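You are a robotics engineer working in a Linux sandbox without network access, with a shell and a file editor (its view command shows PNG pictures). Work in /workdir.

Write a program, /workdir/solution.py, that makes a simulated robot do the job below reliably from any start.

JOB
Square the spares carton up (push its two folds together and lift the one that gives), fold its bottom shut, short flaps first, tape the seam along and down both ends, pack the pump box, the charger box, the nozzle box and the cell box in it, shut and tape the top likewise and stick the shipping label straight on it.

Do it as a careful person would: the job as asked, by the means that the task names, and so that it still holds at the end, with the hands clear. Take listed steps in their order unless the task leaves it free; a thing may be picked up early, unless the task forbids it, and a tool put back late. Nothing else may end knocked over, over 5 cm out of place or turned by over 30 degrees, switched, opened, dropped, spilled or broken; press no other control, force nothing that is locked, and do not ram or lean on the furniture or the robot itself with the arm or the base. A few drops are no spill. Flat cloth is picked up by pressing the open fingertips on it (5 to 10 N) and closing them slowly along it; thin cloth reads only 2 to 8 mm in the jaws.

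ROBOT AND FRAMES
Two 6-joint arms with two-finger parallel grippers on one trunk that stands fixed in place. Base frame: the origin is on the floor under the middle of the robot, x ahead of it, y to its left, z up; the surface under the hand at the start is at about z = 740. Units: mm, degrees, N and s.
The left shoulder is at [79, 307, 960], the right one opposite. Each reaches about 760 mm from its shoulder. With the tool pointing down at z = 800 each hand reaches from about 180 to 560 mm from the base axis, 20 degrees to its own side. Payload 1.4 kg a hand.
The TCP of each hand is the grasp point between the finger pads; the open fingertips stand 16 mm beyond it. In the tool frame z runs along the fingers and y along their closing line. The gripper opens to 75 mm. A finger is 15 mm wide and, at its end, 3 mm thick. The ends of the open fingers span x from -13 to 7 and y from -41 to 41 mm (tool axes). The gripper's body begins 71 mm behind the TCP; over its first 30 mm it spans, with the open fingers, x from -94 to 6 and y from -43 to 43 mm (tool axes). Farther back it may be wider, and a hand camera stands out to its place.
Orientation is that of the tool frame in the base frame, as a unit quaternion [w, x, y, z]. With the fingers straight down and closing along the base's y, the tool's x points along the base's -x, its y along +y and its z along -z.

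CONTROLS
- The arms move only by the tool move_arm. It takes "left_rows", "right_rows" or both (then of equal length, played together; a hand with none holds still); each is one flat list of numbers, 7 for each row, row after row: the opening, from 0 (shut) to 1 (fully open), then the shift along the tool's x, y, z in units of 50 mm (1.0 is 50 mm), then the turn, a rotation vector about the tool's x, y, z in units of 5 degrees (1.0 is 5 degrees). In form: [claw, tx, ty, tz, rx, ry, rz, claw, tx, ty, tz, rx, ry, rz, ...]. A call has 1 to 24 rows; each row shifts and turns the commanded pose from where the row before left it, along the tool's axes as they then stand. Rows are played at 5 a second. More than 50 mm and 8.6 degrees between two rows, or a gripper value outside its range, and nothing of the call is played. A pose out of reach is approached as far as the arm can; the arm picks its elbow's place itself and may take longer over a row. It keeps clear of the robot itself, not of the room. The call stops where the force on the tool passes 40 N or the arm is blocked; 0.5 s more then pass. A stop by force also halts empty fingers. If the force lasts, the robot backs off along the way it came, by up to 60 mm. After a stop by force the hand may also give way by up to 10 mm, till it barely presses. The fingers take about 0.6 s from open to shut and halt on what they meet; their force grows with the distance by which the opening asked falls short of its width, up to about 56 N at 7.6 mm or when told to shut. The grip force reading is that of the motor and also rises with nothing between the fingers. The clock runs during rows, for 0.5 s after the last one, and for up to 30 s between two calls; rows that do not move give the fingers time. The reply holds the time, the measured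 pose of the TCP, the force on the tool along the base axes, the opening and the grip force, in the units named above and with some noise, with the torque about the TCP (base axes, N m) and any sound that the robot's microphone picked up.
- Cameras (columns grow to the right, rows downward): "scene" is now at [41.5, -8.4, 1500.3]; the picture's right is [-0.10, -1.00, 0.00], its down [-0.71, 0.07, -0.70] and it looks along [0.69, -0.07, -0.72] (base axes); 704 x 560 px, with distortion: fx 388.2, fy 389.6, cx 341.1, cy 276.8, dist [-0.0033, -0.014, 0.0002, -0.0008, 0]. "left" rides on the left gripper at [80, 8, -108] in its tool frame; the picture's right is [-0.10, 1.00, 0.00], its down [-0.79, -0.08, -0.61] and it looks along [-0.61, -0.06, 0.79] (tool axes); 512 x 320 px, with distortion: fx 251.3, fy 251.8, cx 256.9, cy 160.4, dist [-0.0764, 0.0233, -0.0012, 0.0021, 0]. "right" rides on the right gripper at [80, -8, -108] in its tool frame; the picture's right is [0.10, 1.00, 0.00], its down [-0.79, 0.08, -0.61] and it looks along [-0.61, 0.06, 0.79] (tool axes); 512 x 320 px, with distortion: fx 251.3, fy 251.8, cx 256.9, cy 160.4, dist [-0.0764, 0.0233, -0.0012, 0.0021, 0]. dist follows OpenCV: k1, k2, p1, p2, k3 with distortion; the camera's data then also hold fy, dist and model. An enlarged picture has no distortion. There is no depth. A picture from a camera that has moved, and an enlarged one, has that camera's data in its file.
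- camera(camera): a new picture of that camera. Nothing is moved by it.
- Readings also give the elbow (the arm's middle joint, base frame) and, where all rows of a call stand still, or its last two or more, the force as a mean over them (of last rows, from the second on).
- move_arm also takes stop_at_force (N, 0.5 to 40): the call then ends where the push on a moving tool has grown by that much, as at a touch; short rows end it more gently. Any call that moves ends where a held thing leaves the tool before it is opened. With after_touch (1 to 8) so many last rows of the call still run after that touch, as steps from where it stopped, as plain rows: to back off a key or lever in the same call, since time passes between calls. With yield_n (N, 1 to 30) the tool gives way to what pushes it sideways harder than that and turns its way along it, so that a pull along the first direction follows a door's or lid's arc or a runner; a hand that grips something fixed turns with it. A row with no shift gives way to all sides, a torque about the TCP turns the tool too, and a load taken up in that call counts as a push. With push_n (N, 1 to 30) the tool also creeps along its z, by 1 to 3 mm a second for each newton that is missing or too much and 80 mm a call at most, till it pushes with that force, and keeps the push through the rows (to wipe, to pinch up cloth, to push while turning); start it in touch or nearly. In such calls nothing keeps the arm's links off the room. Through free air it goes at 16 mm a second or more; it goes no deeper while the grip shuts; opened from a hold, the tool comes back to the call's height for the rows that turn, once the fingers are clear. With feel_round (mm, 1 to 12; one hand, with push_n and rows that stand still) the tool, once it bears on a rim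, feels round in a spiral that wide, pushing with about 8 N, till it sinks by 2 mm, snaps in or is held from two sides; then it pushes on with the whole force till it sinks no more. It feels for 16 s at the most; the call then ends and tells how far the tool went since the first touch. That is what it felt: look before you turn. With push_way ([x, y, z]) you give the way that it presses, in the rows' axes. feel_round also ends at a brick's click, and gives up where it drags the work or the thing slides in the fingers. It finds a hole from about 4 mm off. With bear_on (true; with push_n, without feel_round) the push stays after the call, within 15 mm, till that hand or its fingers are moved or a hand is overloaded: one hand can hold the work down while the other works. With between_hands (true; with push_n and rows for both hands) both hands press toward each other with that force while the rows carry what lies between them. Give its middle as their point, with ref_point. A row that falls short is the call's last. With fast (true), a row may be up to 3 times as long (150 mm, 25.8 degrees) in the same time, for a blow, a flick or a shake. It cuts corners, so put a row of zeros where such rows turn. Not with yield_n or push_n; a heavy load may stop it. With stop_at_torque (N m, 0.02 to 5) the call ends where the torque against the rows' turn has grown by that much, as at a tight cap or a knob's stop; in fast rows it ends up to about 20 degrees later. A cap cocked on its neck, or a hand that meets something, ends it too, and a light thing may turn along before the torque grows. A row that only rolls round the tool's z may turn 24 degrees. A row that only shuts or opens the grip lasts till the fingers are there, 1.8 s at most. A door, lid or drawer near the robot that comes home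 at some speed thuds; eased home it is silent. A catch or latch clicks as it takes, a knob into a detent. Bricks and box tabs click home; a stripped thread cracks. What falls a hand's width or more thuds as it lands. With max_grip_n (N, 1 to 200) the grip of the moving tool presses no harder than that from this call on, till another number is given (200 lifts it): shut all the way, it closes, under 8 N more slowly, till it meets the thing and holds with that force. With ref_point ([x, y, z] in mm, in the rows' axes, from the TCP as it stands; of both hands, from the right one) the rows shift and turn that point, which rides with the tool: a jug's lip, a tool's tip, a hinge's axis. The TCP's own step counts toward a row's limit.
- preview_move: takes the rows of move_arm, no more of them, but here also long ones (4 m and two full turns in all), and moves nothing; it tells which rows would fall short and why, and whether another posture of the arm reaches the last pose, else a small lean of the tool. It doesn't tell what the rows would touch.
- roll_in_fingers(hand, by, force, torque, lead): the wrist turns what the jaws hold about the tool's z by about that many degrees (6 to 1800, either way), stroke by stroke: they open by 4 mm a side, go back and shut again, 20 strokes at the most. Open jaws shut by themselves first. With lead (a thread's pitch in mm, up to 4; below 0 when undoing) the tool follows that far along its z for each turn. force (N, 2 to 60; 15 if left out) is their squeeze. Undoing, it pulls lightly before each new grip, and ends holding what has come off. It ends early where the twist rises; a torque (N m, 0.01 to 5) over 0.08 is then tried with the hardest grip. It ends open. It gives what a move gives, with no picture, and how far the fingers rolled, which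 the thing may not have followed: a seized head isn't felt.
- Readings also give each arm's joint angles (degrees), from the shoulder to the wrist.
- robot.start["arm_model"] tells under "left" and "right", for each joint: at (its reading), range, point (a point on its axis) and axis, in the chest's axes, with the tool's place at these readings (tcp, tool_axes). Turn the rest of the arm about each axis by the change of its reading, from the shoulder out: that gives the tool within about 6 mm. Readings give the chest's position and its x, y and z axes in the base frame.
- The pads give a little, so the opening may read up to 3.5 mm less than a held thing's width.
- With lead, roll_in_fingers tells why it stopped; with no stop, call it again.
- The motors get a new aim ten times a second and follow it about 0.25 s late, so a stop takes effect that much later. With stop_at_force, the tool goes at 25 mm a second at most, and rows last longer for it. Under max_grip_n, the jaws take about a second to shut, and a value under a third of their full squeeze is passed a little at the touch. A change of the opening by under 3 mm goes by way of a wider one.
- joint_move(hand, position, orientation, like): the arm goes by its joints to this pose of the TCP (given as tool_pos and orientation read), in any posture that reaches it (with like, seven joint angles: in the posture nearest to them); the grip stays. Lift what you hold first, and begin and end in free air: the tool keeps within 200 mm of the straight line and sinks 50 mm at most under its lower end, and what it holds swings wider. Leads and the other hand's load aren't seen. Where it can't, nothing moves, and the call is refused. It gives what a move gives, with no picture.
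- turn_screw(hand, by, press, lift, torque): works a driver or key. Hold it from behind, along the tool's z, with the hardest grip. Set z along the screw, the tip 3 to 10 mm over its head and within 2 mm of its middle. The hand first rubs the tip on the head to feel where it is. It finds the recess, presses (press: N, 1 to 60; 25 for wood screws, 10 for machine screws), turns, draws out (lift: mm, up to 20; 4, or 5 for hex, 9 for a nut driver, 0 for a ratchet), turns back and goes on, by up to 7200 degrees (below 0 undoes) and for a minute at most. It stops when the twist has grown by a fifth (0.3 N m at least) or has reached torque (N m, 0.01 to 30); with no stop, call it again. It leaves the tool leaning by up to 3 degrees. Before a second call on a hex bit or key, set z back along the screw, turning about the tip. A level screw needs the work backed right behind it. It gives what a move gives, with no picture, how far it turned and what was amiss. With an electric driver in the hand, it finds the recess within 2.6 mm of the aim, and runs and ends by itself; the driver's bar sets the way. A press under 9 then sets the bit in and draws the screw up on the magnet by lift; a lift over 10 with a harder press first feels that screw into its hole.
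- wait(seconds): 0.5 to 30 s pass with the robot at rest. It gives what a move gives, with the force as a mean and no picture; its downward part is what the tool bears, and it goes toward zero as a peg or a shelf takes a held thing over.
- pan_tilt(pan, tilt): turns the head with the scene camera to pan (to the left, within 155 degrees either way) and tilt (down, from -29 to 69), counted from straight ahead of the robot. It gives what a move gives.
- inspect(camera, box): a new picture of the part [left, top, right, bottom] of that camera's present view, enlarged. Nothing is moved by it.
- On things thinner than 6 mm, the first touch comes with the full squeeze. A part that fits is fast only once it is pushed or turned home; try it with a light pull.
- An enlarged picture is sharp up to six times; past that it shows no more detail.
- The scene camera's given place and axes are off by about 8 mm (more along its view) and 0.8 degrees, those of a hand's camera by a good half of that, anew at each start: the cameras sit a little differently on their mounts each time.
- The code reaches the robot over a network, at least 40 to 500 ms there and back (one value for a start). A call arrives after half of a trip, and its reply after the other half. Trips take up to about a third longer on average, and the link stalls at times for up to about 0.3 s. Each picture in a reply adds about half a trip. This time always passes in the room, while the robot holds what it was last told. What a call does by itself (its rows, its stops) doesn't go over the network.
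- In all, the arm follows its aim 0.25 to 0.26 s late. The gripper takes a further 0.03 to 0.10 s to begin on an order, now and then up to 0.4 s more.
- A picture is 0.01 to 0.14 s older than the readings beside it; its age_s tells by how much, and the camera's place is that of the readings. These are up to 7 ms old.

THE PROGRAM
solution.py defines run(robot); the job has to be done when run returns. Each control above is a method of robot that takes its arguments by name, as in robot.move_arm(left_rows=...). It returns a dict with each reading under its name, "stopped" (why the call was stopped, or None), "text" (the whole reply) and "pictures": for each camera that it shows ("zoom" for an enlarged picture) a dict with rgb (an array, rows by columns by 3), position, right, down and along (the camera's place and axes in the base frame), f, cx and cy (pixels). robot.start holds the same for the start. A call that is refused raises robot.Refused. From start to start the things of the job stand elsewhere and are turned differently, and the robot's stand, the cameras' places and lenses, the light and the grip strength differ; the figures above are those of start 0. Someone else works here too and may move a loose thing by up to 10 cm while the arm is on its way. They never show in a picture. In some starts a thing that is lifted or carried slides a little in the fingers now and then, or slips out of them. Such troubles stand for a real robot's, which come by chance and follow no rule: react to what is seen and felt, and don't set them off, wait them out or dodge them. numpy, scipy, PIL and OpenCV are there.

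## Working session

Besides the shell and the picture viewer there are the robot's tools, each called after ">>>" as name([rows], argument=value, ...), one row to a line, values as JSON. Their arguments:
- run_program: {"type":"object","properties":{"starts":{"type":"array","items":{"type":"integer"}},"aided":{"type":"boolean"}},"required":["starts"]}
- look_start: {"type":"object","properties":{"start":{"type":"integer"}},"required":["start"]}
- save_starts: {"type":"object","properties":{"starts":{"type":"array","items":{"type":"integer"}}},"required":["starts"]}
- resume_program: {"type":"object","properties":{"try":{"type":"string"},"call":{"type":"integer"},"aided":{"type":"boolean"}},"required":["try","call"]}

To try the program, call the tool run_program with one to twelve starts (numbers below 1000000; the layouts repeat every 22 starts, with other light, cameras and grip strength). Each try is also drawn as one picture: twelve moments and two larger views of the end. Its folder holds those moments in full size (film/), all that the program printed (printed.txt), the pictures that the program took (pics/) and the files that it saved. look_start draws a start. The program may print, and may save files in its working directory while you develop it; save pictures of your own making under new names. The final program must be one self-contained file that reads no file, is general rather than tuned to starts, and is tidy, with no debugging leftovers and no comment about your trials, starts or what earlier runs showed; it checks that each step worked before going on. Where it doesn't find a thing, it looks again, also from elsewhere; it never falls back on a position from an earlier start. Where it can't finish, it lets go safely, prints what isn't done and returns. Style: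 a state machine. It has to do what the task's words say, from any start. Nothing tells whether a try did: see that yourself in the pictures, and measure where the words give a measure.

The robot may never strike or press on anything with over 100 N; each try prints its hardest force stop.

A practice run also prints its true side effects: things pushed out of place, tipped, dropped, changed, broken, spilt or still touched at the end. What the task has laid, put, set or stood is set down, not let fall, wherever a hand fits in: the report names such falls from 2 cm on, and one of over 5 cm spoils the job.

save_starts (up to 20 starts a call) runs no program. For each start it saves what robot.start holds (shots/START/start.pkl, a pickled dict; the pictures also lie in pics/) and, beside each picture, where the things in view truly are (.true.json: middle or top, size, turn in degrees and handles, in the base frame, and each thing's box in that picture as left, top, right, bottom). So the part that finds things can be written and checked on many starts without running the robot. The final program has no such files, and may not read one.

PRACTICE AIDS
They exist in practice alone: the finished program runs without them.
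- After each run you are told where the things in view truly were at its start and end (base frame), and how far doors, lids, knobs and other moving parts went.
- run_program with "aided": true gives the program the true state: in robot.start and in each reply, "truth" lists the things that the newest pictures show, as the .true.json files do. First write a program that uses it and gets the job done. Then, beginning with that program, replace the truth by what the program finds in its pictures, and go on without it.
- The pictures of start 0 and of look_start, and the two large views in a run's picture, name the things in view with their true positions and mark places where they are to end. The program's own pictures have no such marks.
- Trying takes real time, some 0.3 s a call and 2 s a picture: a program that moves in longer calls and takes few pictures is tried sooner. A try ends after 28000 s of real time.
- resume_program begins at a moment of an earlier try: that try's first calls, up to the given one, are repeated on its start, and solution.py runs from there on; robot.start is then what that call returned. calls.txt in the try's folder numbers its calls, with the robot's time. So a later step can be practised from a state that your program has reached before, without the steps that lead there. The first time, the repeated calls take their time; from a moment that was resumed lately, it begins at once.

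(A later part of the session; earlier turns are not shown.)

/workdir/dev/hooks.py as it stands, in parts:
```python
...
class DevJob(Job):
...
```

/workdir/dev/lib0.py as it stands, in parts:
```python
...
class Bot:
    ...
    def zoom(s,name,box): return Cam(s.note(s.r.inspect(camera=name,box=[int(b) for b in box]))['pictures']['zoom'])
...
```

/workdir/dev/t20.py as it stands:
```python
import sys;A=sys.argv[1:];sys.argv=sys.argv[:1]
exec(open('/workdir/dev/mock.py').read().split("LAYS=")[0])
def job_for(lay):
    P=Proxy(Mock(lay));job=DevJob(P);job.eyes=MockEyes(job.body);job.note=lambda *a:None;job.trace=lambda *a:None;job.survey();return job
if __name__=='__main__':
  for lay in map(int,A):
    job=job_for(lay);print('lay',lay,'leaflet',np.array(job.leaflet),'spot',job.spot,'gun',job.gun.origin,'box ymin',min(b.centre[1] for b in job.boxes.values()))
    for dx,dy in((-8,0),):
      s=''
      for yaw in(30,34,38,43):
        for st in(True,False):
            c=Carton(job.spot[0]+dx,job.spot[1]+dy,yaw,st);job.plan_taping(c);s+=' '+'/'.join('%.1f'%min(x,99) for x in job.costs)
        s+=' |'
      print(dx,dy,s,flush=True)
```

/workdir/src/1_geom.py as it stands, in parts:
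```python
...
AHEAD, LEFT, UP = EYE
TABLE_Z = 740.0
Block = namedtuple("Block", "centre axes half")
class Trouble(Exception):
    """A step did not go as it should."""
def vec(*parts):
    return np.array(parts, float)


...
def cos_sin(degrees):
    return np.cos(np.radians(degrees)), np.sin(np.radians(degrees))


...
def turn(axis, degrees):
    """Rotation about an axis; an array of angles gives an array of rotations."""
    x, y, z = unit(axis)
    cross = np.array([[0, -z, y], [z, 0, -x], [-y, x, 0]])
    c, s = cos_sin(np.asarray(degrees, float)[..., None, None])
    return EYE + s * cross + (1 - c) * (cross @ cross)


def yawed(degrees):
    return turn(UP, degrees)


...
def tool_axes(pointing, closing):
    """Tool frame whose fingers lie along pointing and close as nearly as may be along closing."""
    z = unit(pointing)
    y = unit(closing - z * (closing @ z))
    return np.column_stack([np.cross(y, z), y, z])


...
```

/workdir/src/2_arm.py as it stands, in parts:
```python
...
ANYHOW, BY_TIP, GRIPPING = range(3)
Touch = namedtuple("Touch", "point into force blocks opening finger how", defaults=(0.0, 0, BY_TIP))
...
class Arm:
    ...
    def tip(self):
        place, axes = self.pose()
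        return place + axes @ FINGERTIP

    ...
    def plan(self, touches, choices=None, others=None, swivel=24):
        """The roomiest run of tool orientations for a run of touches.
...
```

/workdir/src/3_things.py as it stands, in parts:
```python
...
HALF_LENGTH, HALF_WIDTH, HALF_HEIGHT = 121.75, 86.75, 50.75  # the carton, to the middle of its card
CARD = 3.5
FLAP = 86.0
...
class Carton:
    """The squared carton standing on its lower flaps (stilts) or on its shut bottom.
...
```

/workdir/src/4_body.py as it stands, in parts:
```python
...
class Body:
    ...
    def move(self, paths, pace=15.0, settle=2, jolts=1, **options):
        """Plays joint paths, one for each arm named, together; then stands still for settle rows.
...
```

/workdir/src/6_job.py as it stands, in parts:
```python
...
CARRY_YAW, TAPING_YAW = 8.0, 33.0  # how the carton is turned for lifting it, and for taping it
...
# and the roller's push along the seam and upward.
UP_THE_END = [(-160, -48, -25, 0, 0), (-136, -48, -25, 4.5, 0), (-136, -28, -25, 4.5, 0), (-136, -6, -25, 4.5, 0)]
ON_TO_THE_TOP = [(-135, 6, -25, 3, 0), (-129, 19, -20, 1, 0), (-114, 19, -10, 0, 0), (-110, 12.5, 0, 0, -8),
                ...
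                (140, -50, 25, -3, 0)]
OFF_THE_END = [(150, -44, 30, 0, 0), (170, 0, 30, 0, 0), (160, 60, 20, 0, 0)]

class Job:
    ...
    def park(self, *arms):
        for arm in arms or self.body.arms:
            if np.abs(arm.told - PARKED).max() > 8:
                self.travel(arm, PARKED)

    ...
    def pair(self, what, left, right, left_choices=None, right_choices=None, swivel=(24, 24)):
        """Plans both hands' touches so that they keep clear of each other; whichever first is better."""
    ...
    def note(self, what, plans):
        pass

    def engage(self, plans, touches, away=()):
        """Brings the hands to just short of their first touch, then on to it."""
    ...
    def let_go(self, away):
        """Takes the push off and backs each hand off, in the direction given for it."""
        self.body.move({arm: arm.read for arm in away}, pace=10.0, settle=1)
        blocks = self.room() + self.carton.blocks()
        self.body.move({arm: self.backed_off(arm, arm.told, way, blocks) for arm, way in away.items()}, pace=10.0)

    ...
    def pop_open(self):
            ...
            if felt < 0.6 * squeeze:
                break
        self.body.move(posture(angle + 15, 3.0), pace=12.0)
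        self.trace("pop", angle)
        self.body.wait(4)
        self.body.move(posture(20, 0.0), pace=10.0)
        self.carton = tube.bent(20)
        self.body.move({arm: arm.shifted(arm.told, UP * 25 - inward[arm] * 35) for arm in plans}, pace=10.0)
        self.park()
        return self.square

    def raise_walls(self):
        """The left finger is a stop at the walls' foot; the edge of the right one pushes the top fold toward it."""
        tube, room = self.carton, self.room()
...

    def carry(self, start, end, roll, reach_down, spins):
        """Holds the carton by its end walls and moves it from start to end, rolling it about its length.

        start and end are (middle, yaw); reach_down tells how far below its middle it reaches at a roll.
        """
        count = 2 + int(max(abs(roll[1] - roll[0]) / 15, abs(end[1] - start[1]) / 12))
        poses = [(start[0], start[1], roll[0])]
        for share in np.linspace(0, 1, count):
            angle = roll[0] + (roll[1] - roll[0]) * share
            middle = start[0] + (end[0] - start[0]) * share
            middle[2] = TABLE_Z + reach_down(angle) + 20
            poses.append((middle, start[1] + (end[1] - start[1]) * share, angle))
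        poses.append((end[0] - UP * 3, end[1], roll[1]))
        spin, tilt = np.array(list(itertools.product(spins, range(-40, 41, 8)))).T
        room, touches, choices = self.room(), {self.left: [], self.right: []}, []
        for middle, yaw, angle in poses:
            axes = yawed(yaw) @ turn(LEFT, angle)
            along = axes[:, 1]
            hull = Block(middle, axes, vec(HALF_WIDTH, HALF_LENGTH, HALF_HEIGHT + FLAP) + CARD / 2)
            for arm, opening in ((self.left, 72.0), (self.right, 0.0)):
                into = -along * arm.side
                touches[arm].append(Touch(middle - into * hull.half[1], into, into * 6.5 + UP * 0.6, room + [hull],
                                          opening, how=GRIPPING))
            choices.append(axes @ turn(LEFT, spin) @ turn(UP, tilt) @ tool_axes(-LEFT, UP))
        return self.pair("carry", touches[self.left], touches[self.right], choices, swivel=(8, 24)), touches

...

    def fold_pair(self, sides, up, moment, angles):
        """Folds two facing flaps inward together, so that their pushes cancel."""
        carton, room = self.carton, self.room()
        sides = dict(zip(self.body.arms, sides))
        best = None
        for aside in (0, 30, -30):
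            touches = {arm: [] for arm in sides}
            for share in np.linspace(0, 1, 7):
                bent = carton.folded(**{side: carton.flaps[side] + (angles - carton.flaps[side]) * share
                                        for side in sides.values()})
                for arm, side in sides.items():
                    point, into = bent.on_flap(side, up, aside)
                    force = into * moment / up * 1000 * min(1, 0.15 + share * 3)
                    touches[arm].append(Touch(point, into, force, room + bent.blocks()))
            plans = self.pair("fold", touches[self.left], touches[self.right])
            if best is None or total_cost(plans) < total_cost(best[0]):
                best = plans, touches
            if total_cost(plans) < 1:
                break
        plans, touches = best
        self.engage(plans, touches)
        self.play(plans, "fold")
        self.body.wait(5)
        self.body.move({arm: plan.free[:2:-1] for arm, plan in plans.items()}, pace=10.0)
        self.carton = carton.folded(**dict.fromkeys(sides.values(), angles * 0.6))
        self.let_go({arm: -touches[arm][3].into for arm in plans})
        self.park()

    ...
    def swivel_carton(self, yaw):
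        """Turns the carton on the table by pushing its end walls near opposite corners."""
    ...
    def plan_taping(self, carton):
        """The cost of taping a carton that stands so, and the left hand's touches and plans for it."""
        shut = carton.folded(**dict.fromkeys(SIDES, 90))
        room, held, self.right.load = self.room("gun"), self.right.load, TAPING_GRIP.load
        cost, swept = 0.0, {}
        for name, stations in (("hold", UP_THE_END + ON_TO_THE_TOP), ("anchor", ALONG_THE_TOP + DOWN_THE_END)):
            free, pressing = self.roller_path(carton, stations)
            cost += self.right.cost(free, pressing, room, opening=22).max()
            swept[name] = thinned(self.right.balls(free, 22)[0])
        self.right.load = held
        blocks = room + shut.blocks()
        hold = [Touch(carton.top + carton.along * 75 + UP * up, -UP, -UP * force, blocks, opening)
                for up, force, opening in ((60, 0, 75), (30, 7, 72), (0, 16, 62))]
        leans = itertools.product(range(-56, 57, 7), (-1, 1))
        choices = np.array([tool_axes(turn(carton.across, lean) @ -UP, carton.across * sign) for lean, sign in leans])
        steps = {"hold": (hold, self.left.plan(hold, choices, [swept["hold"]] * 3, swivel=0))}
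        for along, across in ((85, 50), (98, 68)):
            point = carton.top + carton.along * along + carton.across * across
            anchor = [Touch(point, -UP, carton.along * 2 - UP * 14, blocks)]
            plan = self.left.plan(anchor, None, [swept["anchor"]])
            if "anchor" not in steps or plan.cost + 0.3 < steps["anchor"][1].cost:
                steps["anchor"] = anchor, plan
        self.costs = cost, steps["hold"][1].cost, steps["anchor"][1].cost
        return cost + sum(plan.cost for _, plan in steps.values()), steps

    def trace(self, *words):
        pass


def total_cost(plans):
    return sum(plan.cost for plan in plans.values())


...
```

>>> resume_program(try="052_start18", call=200, aided=true)

```text
start 18: the program ran to its end; ended at 538 s after 44 calls; force stops 0; side effects: sp gun is still touched; picture: runs/056_start18/film.png
truly, at the start (base frame, mm): spares carton middle [425.0, -50.0, 742.0], turned -90.0 degrees; pump box middle [311.0, 191.0, 757.0], turned 59.0 degrees; spares carton inside top [380.0, -50.0, 828.0], turned -90.0 degrees; charger box middle [534.0, 256.0, 757.0], turned 55.0 degrees; nozzle box middle [419.0, 256.0, 754.0], turned 120.0 degrees; cell box middle [472.0, 149.0, 751.0], turned -112.0 degrees; shipping label middle [665.0, 160.0, 815.0], turned -90.0 degrees; spares carton front bottom flap middle [331.0, -50.0, 742.0], turned to 0.0 degrees (shut 90.0, open 0.0); spares carton left bottom flap middle [335.0, -15.0, 749.0], turned to 0.0 degrees (shut 90.0, open 0.0); spares carton back bottom flap middle [331.0, -220.0, 752.0], turned to 0.0 degrees (shut 90.0, open 0.0); spares carton left wall middle [425.0, -15.0, 749.0], turned to 2.0 degrees (shut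 90.0, open 0.0); spares carton back wall middle [425.0, -220.0, 752.0], turned to 178.0 degrees (shut 90.0, open 0.0); spares carton front top flap middle [519.0, -50.0, 742.0], turned to 0.0 degrees (shut 90.0, open 0.0); spares carton left top flap middle [515.0, -15.0, 749.0], turned to 0.0 degrees (shut 90.0, open 0.0); spares carton back top flap middle [519.0, -220.0, 752.0], turned to 0.0 degrees (shut 90.0, open 0.0); folded teal t-shirt middle [307.0, 496.0, 769.0], turned -89.0 degrees
truly, at the end (base frame, mm): spares carton middle [311.0, -182.0, 876.0], turned -62.0 degrees; pump box middle [311.0, 191.0, 757.0], turned 59.0 degrees; spares carton inside top [388.0, -141.0, 921.0], turned -62.0 degrees; charger box middle [534.0, 256.0, 757.0], turned 55.0 degrees; nozzle box middle [419.0, 256.0, 754.0], turned 120.0 degrees; cell box middle [472.0, 149.0, 751.0], turned -112.0 degrees; shipping label middle [665.0, 160.0, 815.0], turned -90.0 degrees; red tape gun middle [368.0, -105.0, 1100.0], turned -105.0 degrees; spares carton left bottom flap middle [351.0, -76.0, 922.0], turned to 92.2 degrees (shut 90.0, open 0.0); spares carton back bottom flap middle [429.0, -126.0, 927.0], turned to 90.3 degrees (shut 90.0, open 0.0); spares carton front bottom flap middle [349.0, -162.0, 927.0], turned to 90.1 degrees (shut 90.0, open 0.0); spares carton right bottom flap middle [428.0, -213.0, 921.0], turned to 92.9 degrees (shut 90.0, open 0.0); spares carton left wall middle [332.0, -37.0, 876.0], turned to 87.8 degrees (shut 90.0, open 0.0); spares carton back wall middle [467.0, -106.0, 876.0], turned to 92.2 degrees (shut 90.0, open 0.0); folded teal t-shirt middle [307.0, 496.0, 769.0], turned -89.0 degrees; folded teal t-shirt middle [315.0, 487.0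, 749.0], turned -91.0 degrees
truly, parts that move: spares carton front bottom flap turns from 90 (shut) to 0 (open) degrees: 0 at the start, 0 to 90.3 on the way, 90.1 at the end; spares carton left bottom flap turns from 90 (shut) to 0 (open) degrees: 0 at the start, 0 to 92.3 on the way, 92.2 at the end; spares carton back bottom flap turns from 90 (shut) to 0 (open) degrees: 0 at the start, 0 to 90.4 on the way, 90.3 at the end; spares carton left wall turns from 90 (shut) to 0 (open) degrees: 2 at the start, 2 to 87.8 on the way, 87.8 at the end; spares carton back wall turns from 90 (shut) to 0 (open) degrees: 178 at the start, 92.2 to 178 on the way, 92.2 at the end; spares carton front top flap turns from 90 (shut) to 0 (open) degrees: 0 at the start, -1.4 to 2.4 on the way, -0.5 at the end; spares carton left top flap turns from 90 (shut) to 0 (open) degrees: 0 at the start, 0 to 0 on the way, 0 at the end; spares carton back top flap turns from 90 (shut) to 0 (open) degrees: 0 at the start, -0.7 to 1 on the way, 1 at the end
resume 460.5 460.5 tape
== tape t 460.5
  see carton [ 384.6 -144.3] yaw 28.0 l 92 r 93 f 52 n 53 | [308.0, -185.0, 876.0] y-62 t90 bbf=52.5 fbf=52.6 rbf=93
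  plan tape l 0.02 (-62,62)-(-62,62)
  plan anchor l 0.17 (-98,46)-(-98,46)
  see carton [ 386.6 -142.3] yaw 28.0 l 92 r 93 f 90 n 90 | [310.0, -183.0, 876.0] y-62 t90 bbf=90.3 fbf=90.2 lbf=92.2 lw=87.7 rbf=92.9
  gun true-read [-1.7 -4.1 -3.1] 87 124.0 118.46245188313246 89.90474252244653
    roll [   1.1 -160.5  -48.5] t -24 F [ 2.7  0.9 -0.4] d [-3.6 -3.6 -2. ]  [310.0, -183.0, 876.0] y-6
    roll [   1.  -133.3  -45.4] t -25 F [ 2.5  5.6 -2. ] d [-2.4 -6.3 -0.9] rip [310.0, -183.0, 876.0] y-6
    roll [   1.2 -133.2  -30.8] t -25 F [0.4 4.5 0.2] d [-3.8 -6.2 -1.8] rip [310.0, -183.0, 876.0] y-6
    roll [   1.7 -132.9   -9.3] t -25 F [0.  4.2 0.6] d [-3.6 -6.6 -1.9] rip [310.0, -183.0, 876.0] y-6
    roll [   1.3 -127.     9. ] t -26 F [ 0.5  2.7 -0.5] d [-3.8 -5.9 -1.6]  [310.0, -183.0, 876.0] y-6
    roll [   0.3 -115.6   19. ] t -22 F [-0.2 -0.   0.5] d [-3.8 -4.7 -1.5]  [310.0, -183.0, 876.0] y-6
    roll [   6.4 -116.4   21.2] t -9 F [ 0.1  0.3 -0.3] d [-4.9 -3.5 -2.8]  [310.0, -183.0, 876.0] y-6
    roll [   2.1 -109.3   12.2] t 0 F [ 0.9  0.3 -8.5] d [-6.  -2.2 -0.6] rip [310.0, -183.0, 876.0] y-6
    roll [  5.6 -83.3  12.4] t 1 F [-0.5  1.3 -7.4] d [-5.5 -3.3 -0.5] rip [310.0, -183.0, 876.0] y-6
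    roll [  7.4 -52.7  13.5] t 0 F [-1.1  0.9 -4.1] d [-6.4 -3.2 -1. ] rip [312.0, -182.0, 876.0] y-6
    roll [  6.5 -25.4  14. ] t -0 F [-0.6  0.7 -3.7] d [-6.3 -4.1 -1.1] rip [312.0, -182.0, 876.0] y-6
    roll [ 7.9  1.2 14.7] t -0 F [-1.1  0.6 -2.6] d [-6.7 -4.4 -1.6]  [312.0, -182.0, 876.0] y-6
    roll [ 8.7 26.2 15.4] t -0 F [-1.1  0.7 -2. ] d [-6.1 -4.3 -2.5]  [312.0, -182.0, 876.0] y-6
    roll [ 8.6 53.2 15.8] t -1 F [-1.1  0.5 -1.6] d [-7.1 -4.8 -2.5]  [312.0, -182.0, 876.0] y-6
    roll [ 8.6 79.7 16.4] t -1 F [-0.9  0.4 -1.3] d [-7.2 -5.8 -3. ] snap [312.0, -182.0, 876.0] y-6
    roll [  8.8 105.6  16. ] t -1 F [-1.3  0.1 -0.5] d [-6.4 -6.2 -2.2]  [312.0, -182.0, 876.0] y-6
    roll [10.6 96.5 31.6] t 0 F [-2.2 -0.   1.4] d [-7.4 -4.9 -3. ]  [312.0, -182.0, 876.0] y-6
  see carton [ 387.6 -141.3] yaw 28.0 l 92 r 93 f 90 n 90 | [311.0, -182.0, 876.0] y-62 t90 bbf=90.3 fbf=90.1 lbf=92.2 lw=87.8 rbf=92.9
TROUBLE end
```

```bash
cd /workdir; cat > dev/lastzoom.py <<'E'
import pickle,glob,cv2,sys
r=sorted(glob.glob('/workdir/runs/'+(sys.argv[1] if len(sys.argv)>1 else '')+'*'))[-1]
f=sorted(glob.glob(r+'/pics/*zoom.png'))[int(sys.argv[2]) if len(sys.argv)>2 else -1];cv2.imwrite('/tmp/z.png',cv2.imread(f));print(f)
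E
python3 dev/lastzoom.py
```

```text
/workdir/runs/056_start18/pics/291_zoom.png
```

View /tmp/z.png

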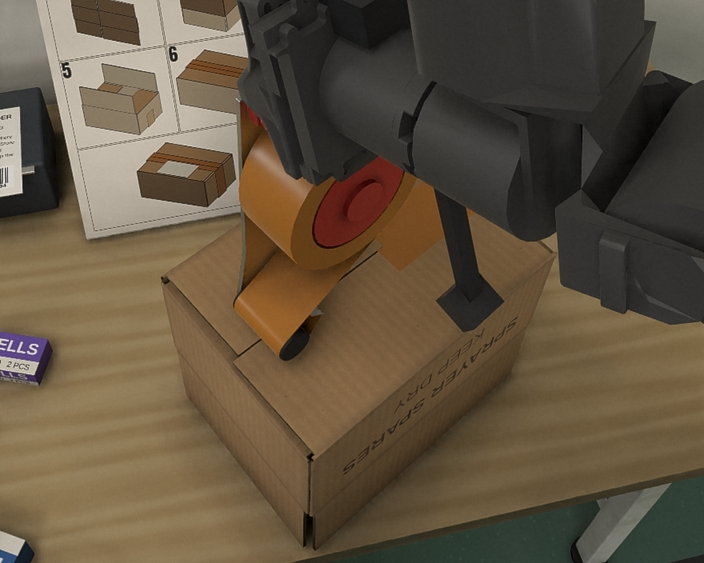

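```bash
cd /workdir
python3 - <<'E'
s=open('src/6_job.py').read()
old=s[s.index("UP_THE_END = "):s.index("OFF_THE_END = ")]
new='''UP_THE_END = [(-160, -50, -25, 0, 0), (-136, -50, -25, 5.5, 0), (-136, -28, -25, 5.5, 0), (-136, -6, -25, 5.5, 0)]
ON_TO_THE_TOP = [(-135, 6, -25, 3, 0), (-129, 19, -20, 1, 0), (-114, 19, -10, 0, 0), (-110, 12.5, 0, 0, -8),
                 (-80, 12.5, 0, 1, -8), (-50, 12.5, 0, 1, -8)]
ALONG_THE_TOP = [(-15, 12.5, 0, 1, -8), (20, 12.5, 5, 1, -8), (55, 12.5, 15, 1, -8), (88, 12.5, 30, 1, -7.5),
                 (113, 12.5, 44, 1, -7)]
DOWN_THE_END = [(134, 10, 49, 1, -3), (144, -4, 52, 0, -1), (144, -15, 53, 0, 0), (136, -15, 53, -5, -0.5),
                (136, -32, 53, -5, -1), (136, -50, 53, -5, -1), (136, -50, 45, -4, 0), (137, -50, 35, -3, 0),
                (140, -50, 25, -2, 0)]
'''
s=s.replace(old,new)
s=s.replace("for along, across in ((85, 50), (98, 68)):","for along, across in ((72, 54), (80, 66)):")
s=s.replace("anchor = [Touch(point, -UP, carton.along * 2 - UP * 14, blocks)]","anchor = [Touch(point, -UP, carton.along * 2 - UP * 17, blocks)]")

# carry generalised
old=s[s.index("    def carry(self"):s.index("    def fold_pair")]
new='''    def plan_carry(self, start, end, rolls, ends, spins, spread):
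        """Holds the carton by its end walls and moves it from start to end, rolling it about its length.

        start and end are (middle, yaw); ends tells how far it reaches below and above its middle at roll 0;
        spins and spread are the turns allowed to the left hand's pair of fingertips, and their distance.
        """
        count = 2 + int(max(abs(rolls[1] - rolls[0]) / 15, abs(end[1] - start[1]) / 12))
        poses = [(start[0], start[1], rolls[0])]
        for share in np.linspace(0, 1, count):
            roll = rolls[0] + (rolls[1] - rolls[0]) * share
            c, s = cos_sin(roll)
            middle = start[0] + (end[0] - start[0]) * share
            middle[2] = TABLE_Z + max(ends[0] * c, -ends[1] * c) + (HALF_WIDTH + CARD / 2) * abs(s) + 20
            poses.append((middle, start[1] + (end[1] - start[1]) * share, roll))
        poses.append((end[0] - UP * 3, end[1], rolls[1]))
        spin, tilt = np.array(list(itertools.product(spins, range(-40, 41, 8)))).T
        room, touches, choices = self.room(), {self.left: [], self.right: []}, []
        for middle, yaw, roll in poses:
            axes = yawed(yaw) @ turn(LEFT, roll)
            hull = Block(middle + axes[:, 2] * (ends[1] - ends[0]) / 2, axes,
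                         vec(HALF_WIDTH, HALF_LENGTH, sum(ends) / 2) + CARD / 2)
            for arm, opening in ((self.left, spread), (self.right, 0.0)):
                into = -axes[:, 1] * arm.side
                touches[arm].append(Touch(middle - into * hull.half[1], into, into * 6.5 + UP * 0.6, room + [hull],
                                          opening, how=GRIPPING))
            choices.append(axes @ turn(LEFT, spin) @ turn(UP, tilt) @ tool_axes(-LEFT, UP))
        return self.pair("carry", touches[self.left], touches[self.right], choices, swivel=(8, 24)), touches

    def carry(self, plans, touches, result):
        self.engage(plans, touches)
        for k in range(len(touches[self.left])):
            self.body.move({arm: plan.pressing[k] for arm, plan in plans.items()}, pace=10.0)
            self.trace("carry", k)
            if not getattr(self,'mock',0) and not 215 < np.linalg.norm(self.left.tip() - self.right.tip()) < 285:
                raise Trouble("the carton is not between the hands")
        self.carton = result
        self.body.move({arm: plan.free[-1] for arm, plan in plans.items()}, pace=8.0)
        self.let_go({arm: result.along * arm.side for arm in plans})
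        self.park()

    def stand(self):
        """Stands the squared carton on its top flaps."""
        tube, result, reach = self.carton, Carton(*self.spot, CARRY_YAW, True), HALF_HEIGHT + FLAP
        across = [middle + off for middle in (90, 270) for off in (-30, -15, 0, 15, 30)]
        self.carry(*self.plan_carry((tube.middle(), tube.yaw), (result.centre, result.yaw), (-90, 0), (reach, reach),
                                    across, 72.0), result)
        return self.fold_short

    def turn_over(self):
        """Sets the carton on its taped bottom."""
        carton = self.carton = self.eyes.carton(self.carton)
        if abs(carton.yaw - CARRY_YAW) > 7:
            self.swivel_carton(CARRY_YAW)
            return self.turn_over
        result = Carton(*self.spot, CARRY_YAW, False)
        options = [self.plan_carry((carton.centre, carton.yaw), (result.centre, result.yaw), (0, roll),
                                   (HALF_HEIGHT + FLAP, HALF_HEIGHT), range(0, 360, 15), 60.0) for roll in (180, -180)]
        self.carry(*min(options, key=lambda option: total_cost(option[0])), result)
        return None

'''
s=s.replace(old,new)
s=s.replace("""        self.park()
        return None


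    def roller_path""","""        self.park()
        return self.turn_over

    def roller_path""")
open('src/6_job.py','w').write(s)
E
cat > dev/t22.py <<'E'
exec(open('/workdir/dev/t20.py').read().split("if __name__")[0])
for lay in map(int,A):
    job=job_for(lay);print('lay',lay,'spot',job.spot);job.note=lambda w,p:DevJob.note(job,w,p)
    c=Carton(*job.spot,CARRY_YAW,True);r=Carton(*job.spot,CARRY_YAW,False)
    for roll in (180,-180):
        pl,t=job.plan_carry((c.centre,c.yaw),(r.centre,r.yaw),(0,roll),(HALF_HEIGHT+FLAP,HALF_HEIGHT),range(0,360,15),60.)
        R=pl[job.left].axes;print('      y0',R[0][:,1].round(1),'x0',R[0][:,0].round(1),'xe',R[-1][:,0].round(1))
E
export OMP_NUM_THREADS=1 OPENBLAS_NUM_THREADS=1;python3 dev/build.py; (python3 dev/t22.py 18 6 0  > /tmp/a.txt &  python3 dev/t22.py 17 21 8 > /tmp/b.txt; wait); cat /tmp/a.txt /tmp/b.txt
```

```text
lay 18 spot [ 398. -150.]
  plan carry l 62500.17 (-79,7)-(-103,11) r 0.46 (75,15)-(78,18)
      y0 [1.  0.1 0.3] x0 [ 0.2  0.2 -1. ] xe [-0.8  0.3 -0.5]
  plan carry l 3.08 (-60,11)-(-45,18) r 0.46 (75,15)-(78,18)
      y0 [-0.5 -0.1 -0.9] x0 [-0.7 -0.5  0.5] xe [ 0.6  0.7 -0.4]
lay 6 spot [ 443. -150.]
  plan carry l 1.98 (-89,2)-(-105,6) r 0.43 (75,15)-(81,20)
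      y0 [-0.3 -0.   1. ] x0 [ 1.  -0.   0.3] xe [-0.9  0.3 -0.2]
  plan carry l 0.65 (-60,11)-(-53,15) r 0.43 (75,15)-(81,20)
      y0 [-0.5 -0.1 -0.9] x0 [-0.7 -0.5  0.5] xe [ 0.7  0.6 -0.4]
lay 0 spot [ 420. -280.]
  plan carry l 1.12 (-89,2)-(-113,7) r 4.41 (66,22)-(81,34)
      y0 [-0.3 -0.   1. ] x0 [ 1.  -0.   0.3] xe [-0.9  0.4 -0.2]
  plan carry l 0.44 (-60,11)-(-53,15) r 4.41 (66,22)-(81,34)
      y0 [-0.5 -0.1 -0.9] x0 [-0.7 -0.5  0.5] xe [ 0.7  0.6 -0.4]
lay 17 spot [ 338.1 -150. ]
  plan carry l 62500.69 (-64,16)-(-81,32) r 0.47 (79,18)-(86,22)
      y0 [0.7 0.1 0.7] x0 [ 0.6  0.5 -0.6] xe [-0.1  0.5 -0.8]
  plan carry l 62500.53 (-93,11)-(-64,27) r 0.47 (79,18)-(86,22)
      y0 [ 0.7  0.1 -0.7] x0 [-0.7  0.2 -0.7] xe [ 0.3  0.6 -0.7]
lay 21 spot [ 458. -150.]
  plan carry l 1.14 (-89,2)-(-89,2) r 0.44 (74,15)-(81,20)
      y0 [-0.3 -0.   1. ] x0 [ 1.  -0.   0.3] xe [-1.   0.  -0.3]
  plan carry l 0.57 (-60,11)-(-53,15) r 0.44 (74,15)-(81,20)
      y0 [-0.5 -0.1 -0.9] x0 [-0.7 -0.5  0.5] xe [ 0.7  0.6 -0.4]
lay 8 spot [ 420. -270.]
  plan carry l 1.18 (-89,2)-(-113,7) r 3.69 (67,22)-(83,34)
      y0 [-0.3 -0.   1. ] x0 [ 1.  -0.   0.3] xe [-0.9  0.4 -0.2]
  plan carry l 0.56 (-60,11)-(-53,15) r 3.69 (67,22)-(83,34)
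      y0 [-0.5 -0.1 -0.9] x0 [-0.7 -0.5  0.5] xe [ 0.7  0.6 -0.4]
```

```bash
cd /workdir; cat > dev/t22.py <<'E'
exec(open('/workdir/dev/t20.py').read().split("if __name__")[0])
for lay in map(int,A):
    job=job_for(lay);print('lay',lay,'spot',job.spot,'tube',job.carton.foot[:2],job.carton.yaw)
    for yaw in (6,-2,-10):
      c=Carton(*job.spot,yaw,True);r=Carton(*job.spot,yaw,False);mid=vec(*job.spot,TABLE_Z+HALF_WIDTH+CARD/2);s=''
      for sg in (1,-1):
        for a,b,ro in ((c.centre,mid,(0,90*sg)),(mid,r.centre,(90*sg,180*sg))):
          pl,t=job.plan_carry((a,yaw),(b,yaw),ro,(HALF_HEIGHT+FLAP,HALF_HEIGHT),range(0,360,15),60.)
          s+=' %.1f/%.1f'%tuple(min(99,pl[a].cost) for a in job.body.arms)
        s+=' |'
      print('  ',yaw,s,flush=True)
E
export OMP_NUM_THREADS=1 OPENBLAS_NUM_THREADS=1;(python3 dev/t22.py 18 6 0  > /tmp/a.txt &  python3 dev/t22.py 17 21 4 > /tmp/b.txt; wait); cat /tmp/a.txt /tmp/b.txt
```

```text
lay 18 spot [ 398. -150.] tube [425. -50.] 0.0
   6  0.1/0.4 0.2/0.3 | 0.1/0.4 0.2/0.3 |
   -2  0.1/0.2 0.3/0.2 | 0.1/0.2 0.4/0.2 |
   -10  0.2/0.2 0.7/0.1 | 0.2/0.2 0.5/0.1 |
lay 6 spot [ 443. -150.] tube [ 518. -122.] -4.0
   6  0.1/0.4 0.4/0.3 | 0.1/0.4 0.4/0.3 |
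   -2  0.2/0.2 0.9/0.2 | 0.1/0.2 0.8/0.2 |
   -10  0.2/0.2 0.7/0.1 | 0.3/0.2 1.0/0.1 |
lay 0 spot [ 420. -280.] tube [ 475. -250.] 0.0
   6  0.0/3.9 0.4/2.8 | 0.1/3.9 0.4/2.8 |
   -2  0.0/1.6 0.6/1.2 | 0.1/1.6 0.4/1.2 |
   -10  0.1/0.6 0.5/0.5 | 0.0/0.6 0.4/0.5 |
lay 17 spot [ 338.1 -150. ] tube [ 328. -101.] 0.0
   6  0.2/0.5 1.3/0.3 | 0.1/0.5 0.6/0.3 |
   -2  0.1/0.3 0.4/0.2 | 0.1/0.3 0.5/0.2 |
   -10  0.2/0.2 0.5/0.1 | 0.2/0.2 0.4/0.1 |
lay 21 spot [ 458. -150.] tube [ 525. -100.] 0.0
   6  0.1/0.4 0.5/0.4 | 0.1/0.4 0.3/0.4 |
   -2  0.1/0.2 0.3/0.2 | 0.1/0.2 0.3/0.2 |
   -10  0.2/0.2 0.4/0.1 | 0.2/0.2 0.5/0.1 |
lay 4 spot [ 344. -160.] tube [ 346. -161.] 11.0
   6  0.1/0.5 0.8/0.3 | 0.1/0.5 0.5/0.3 |
   -2  0.1/0.4 0.8/0.2 | 0.1/0.4 0.5/0.2 |
   -10  0.3/0.2 1.5/0.1 | 0.2/0.2 1.0/0.1 |
```

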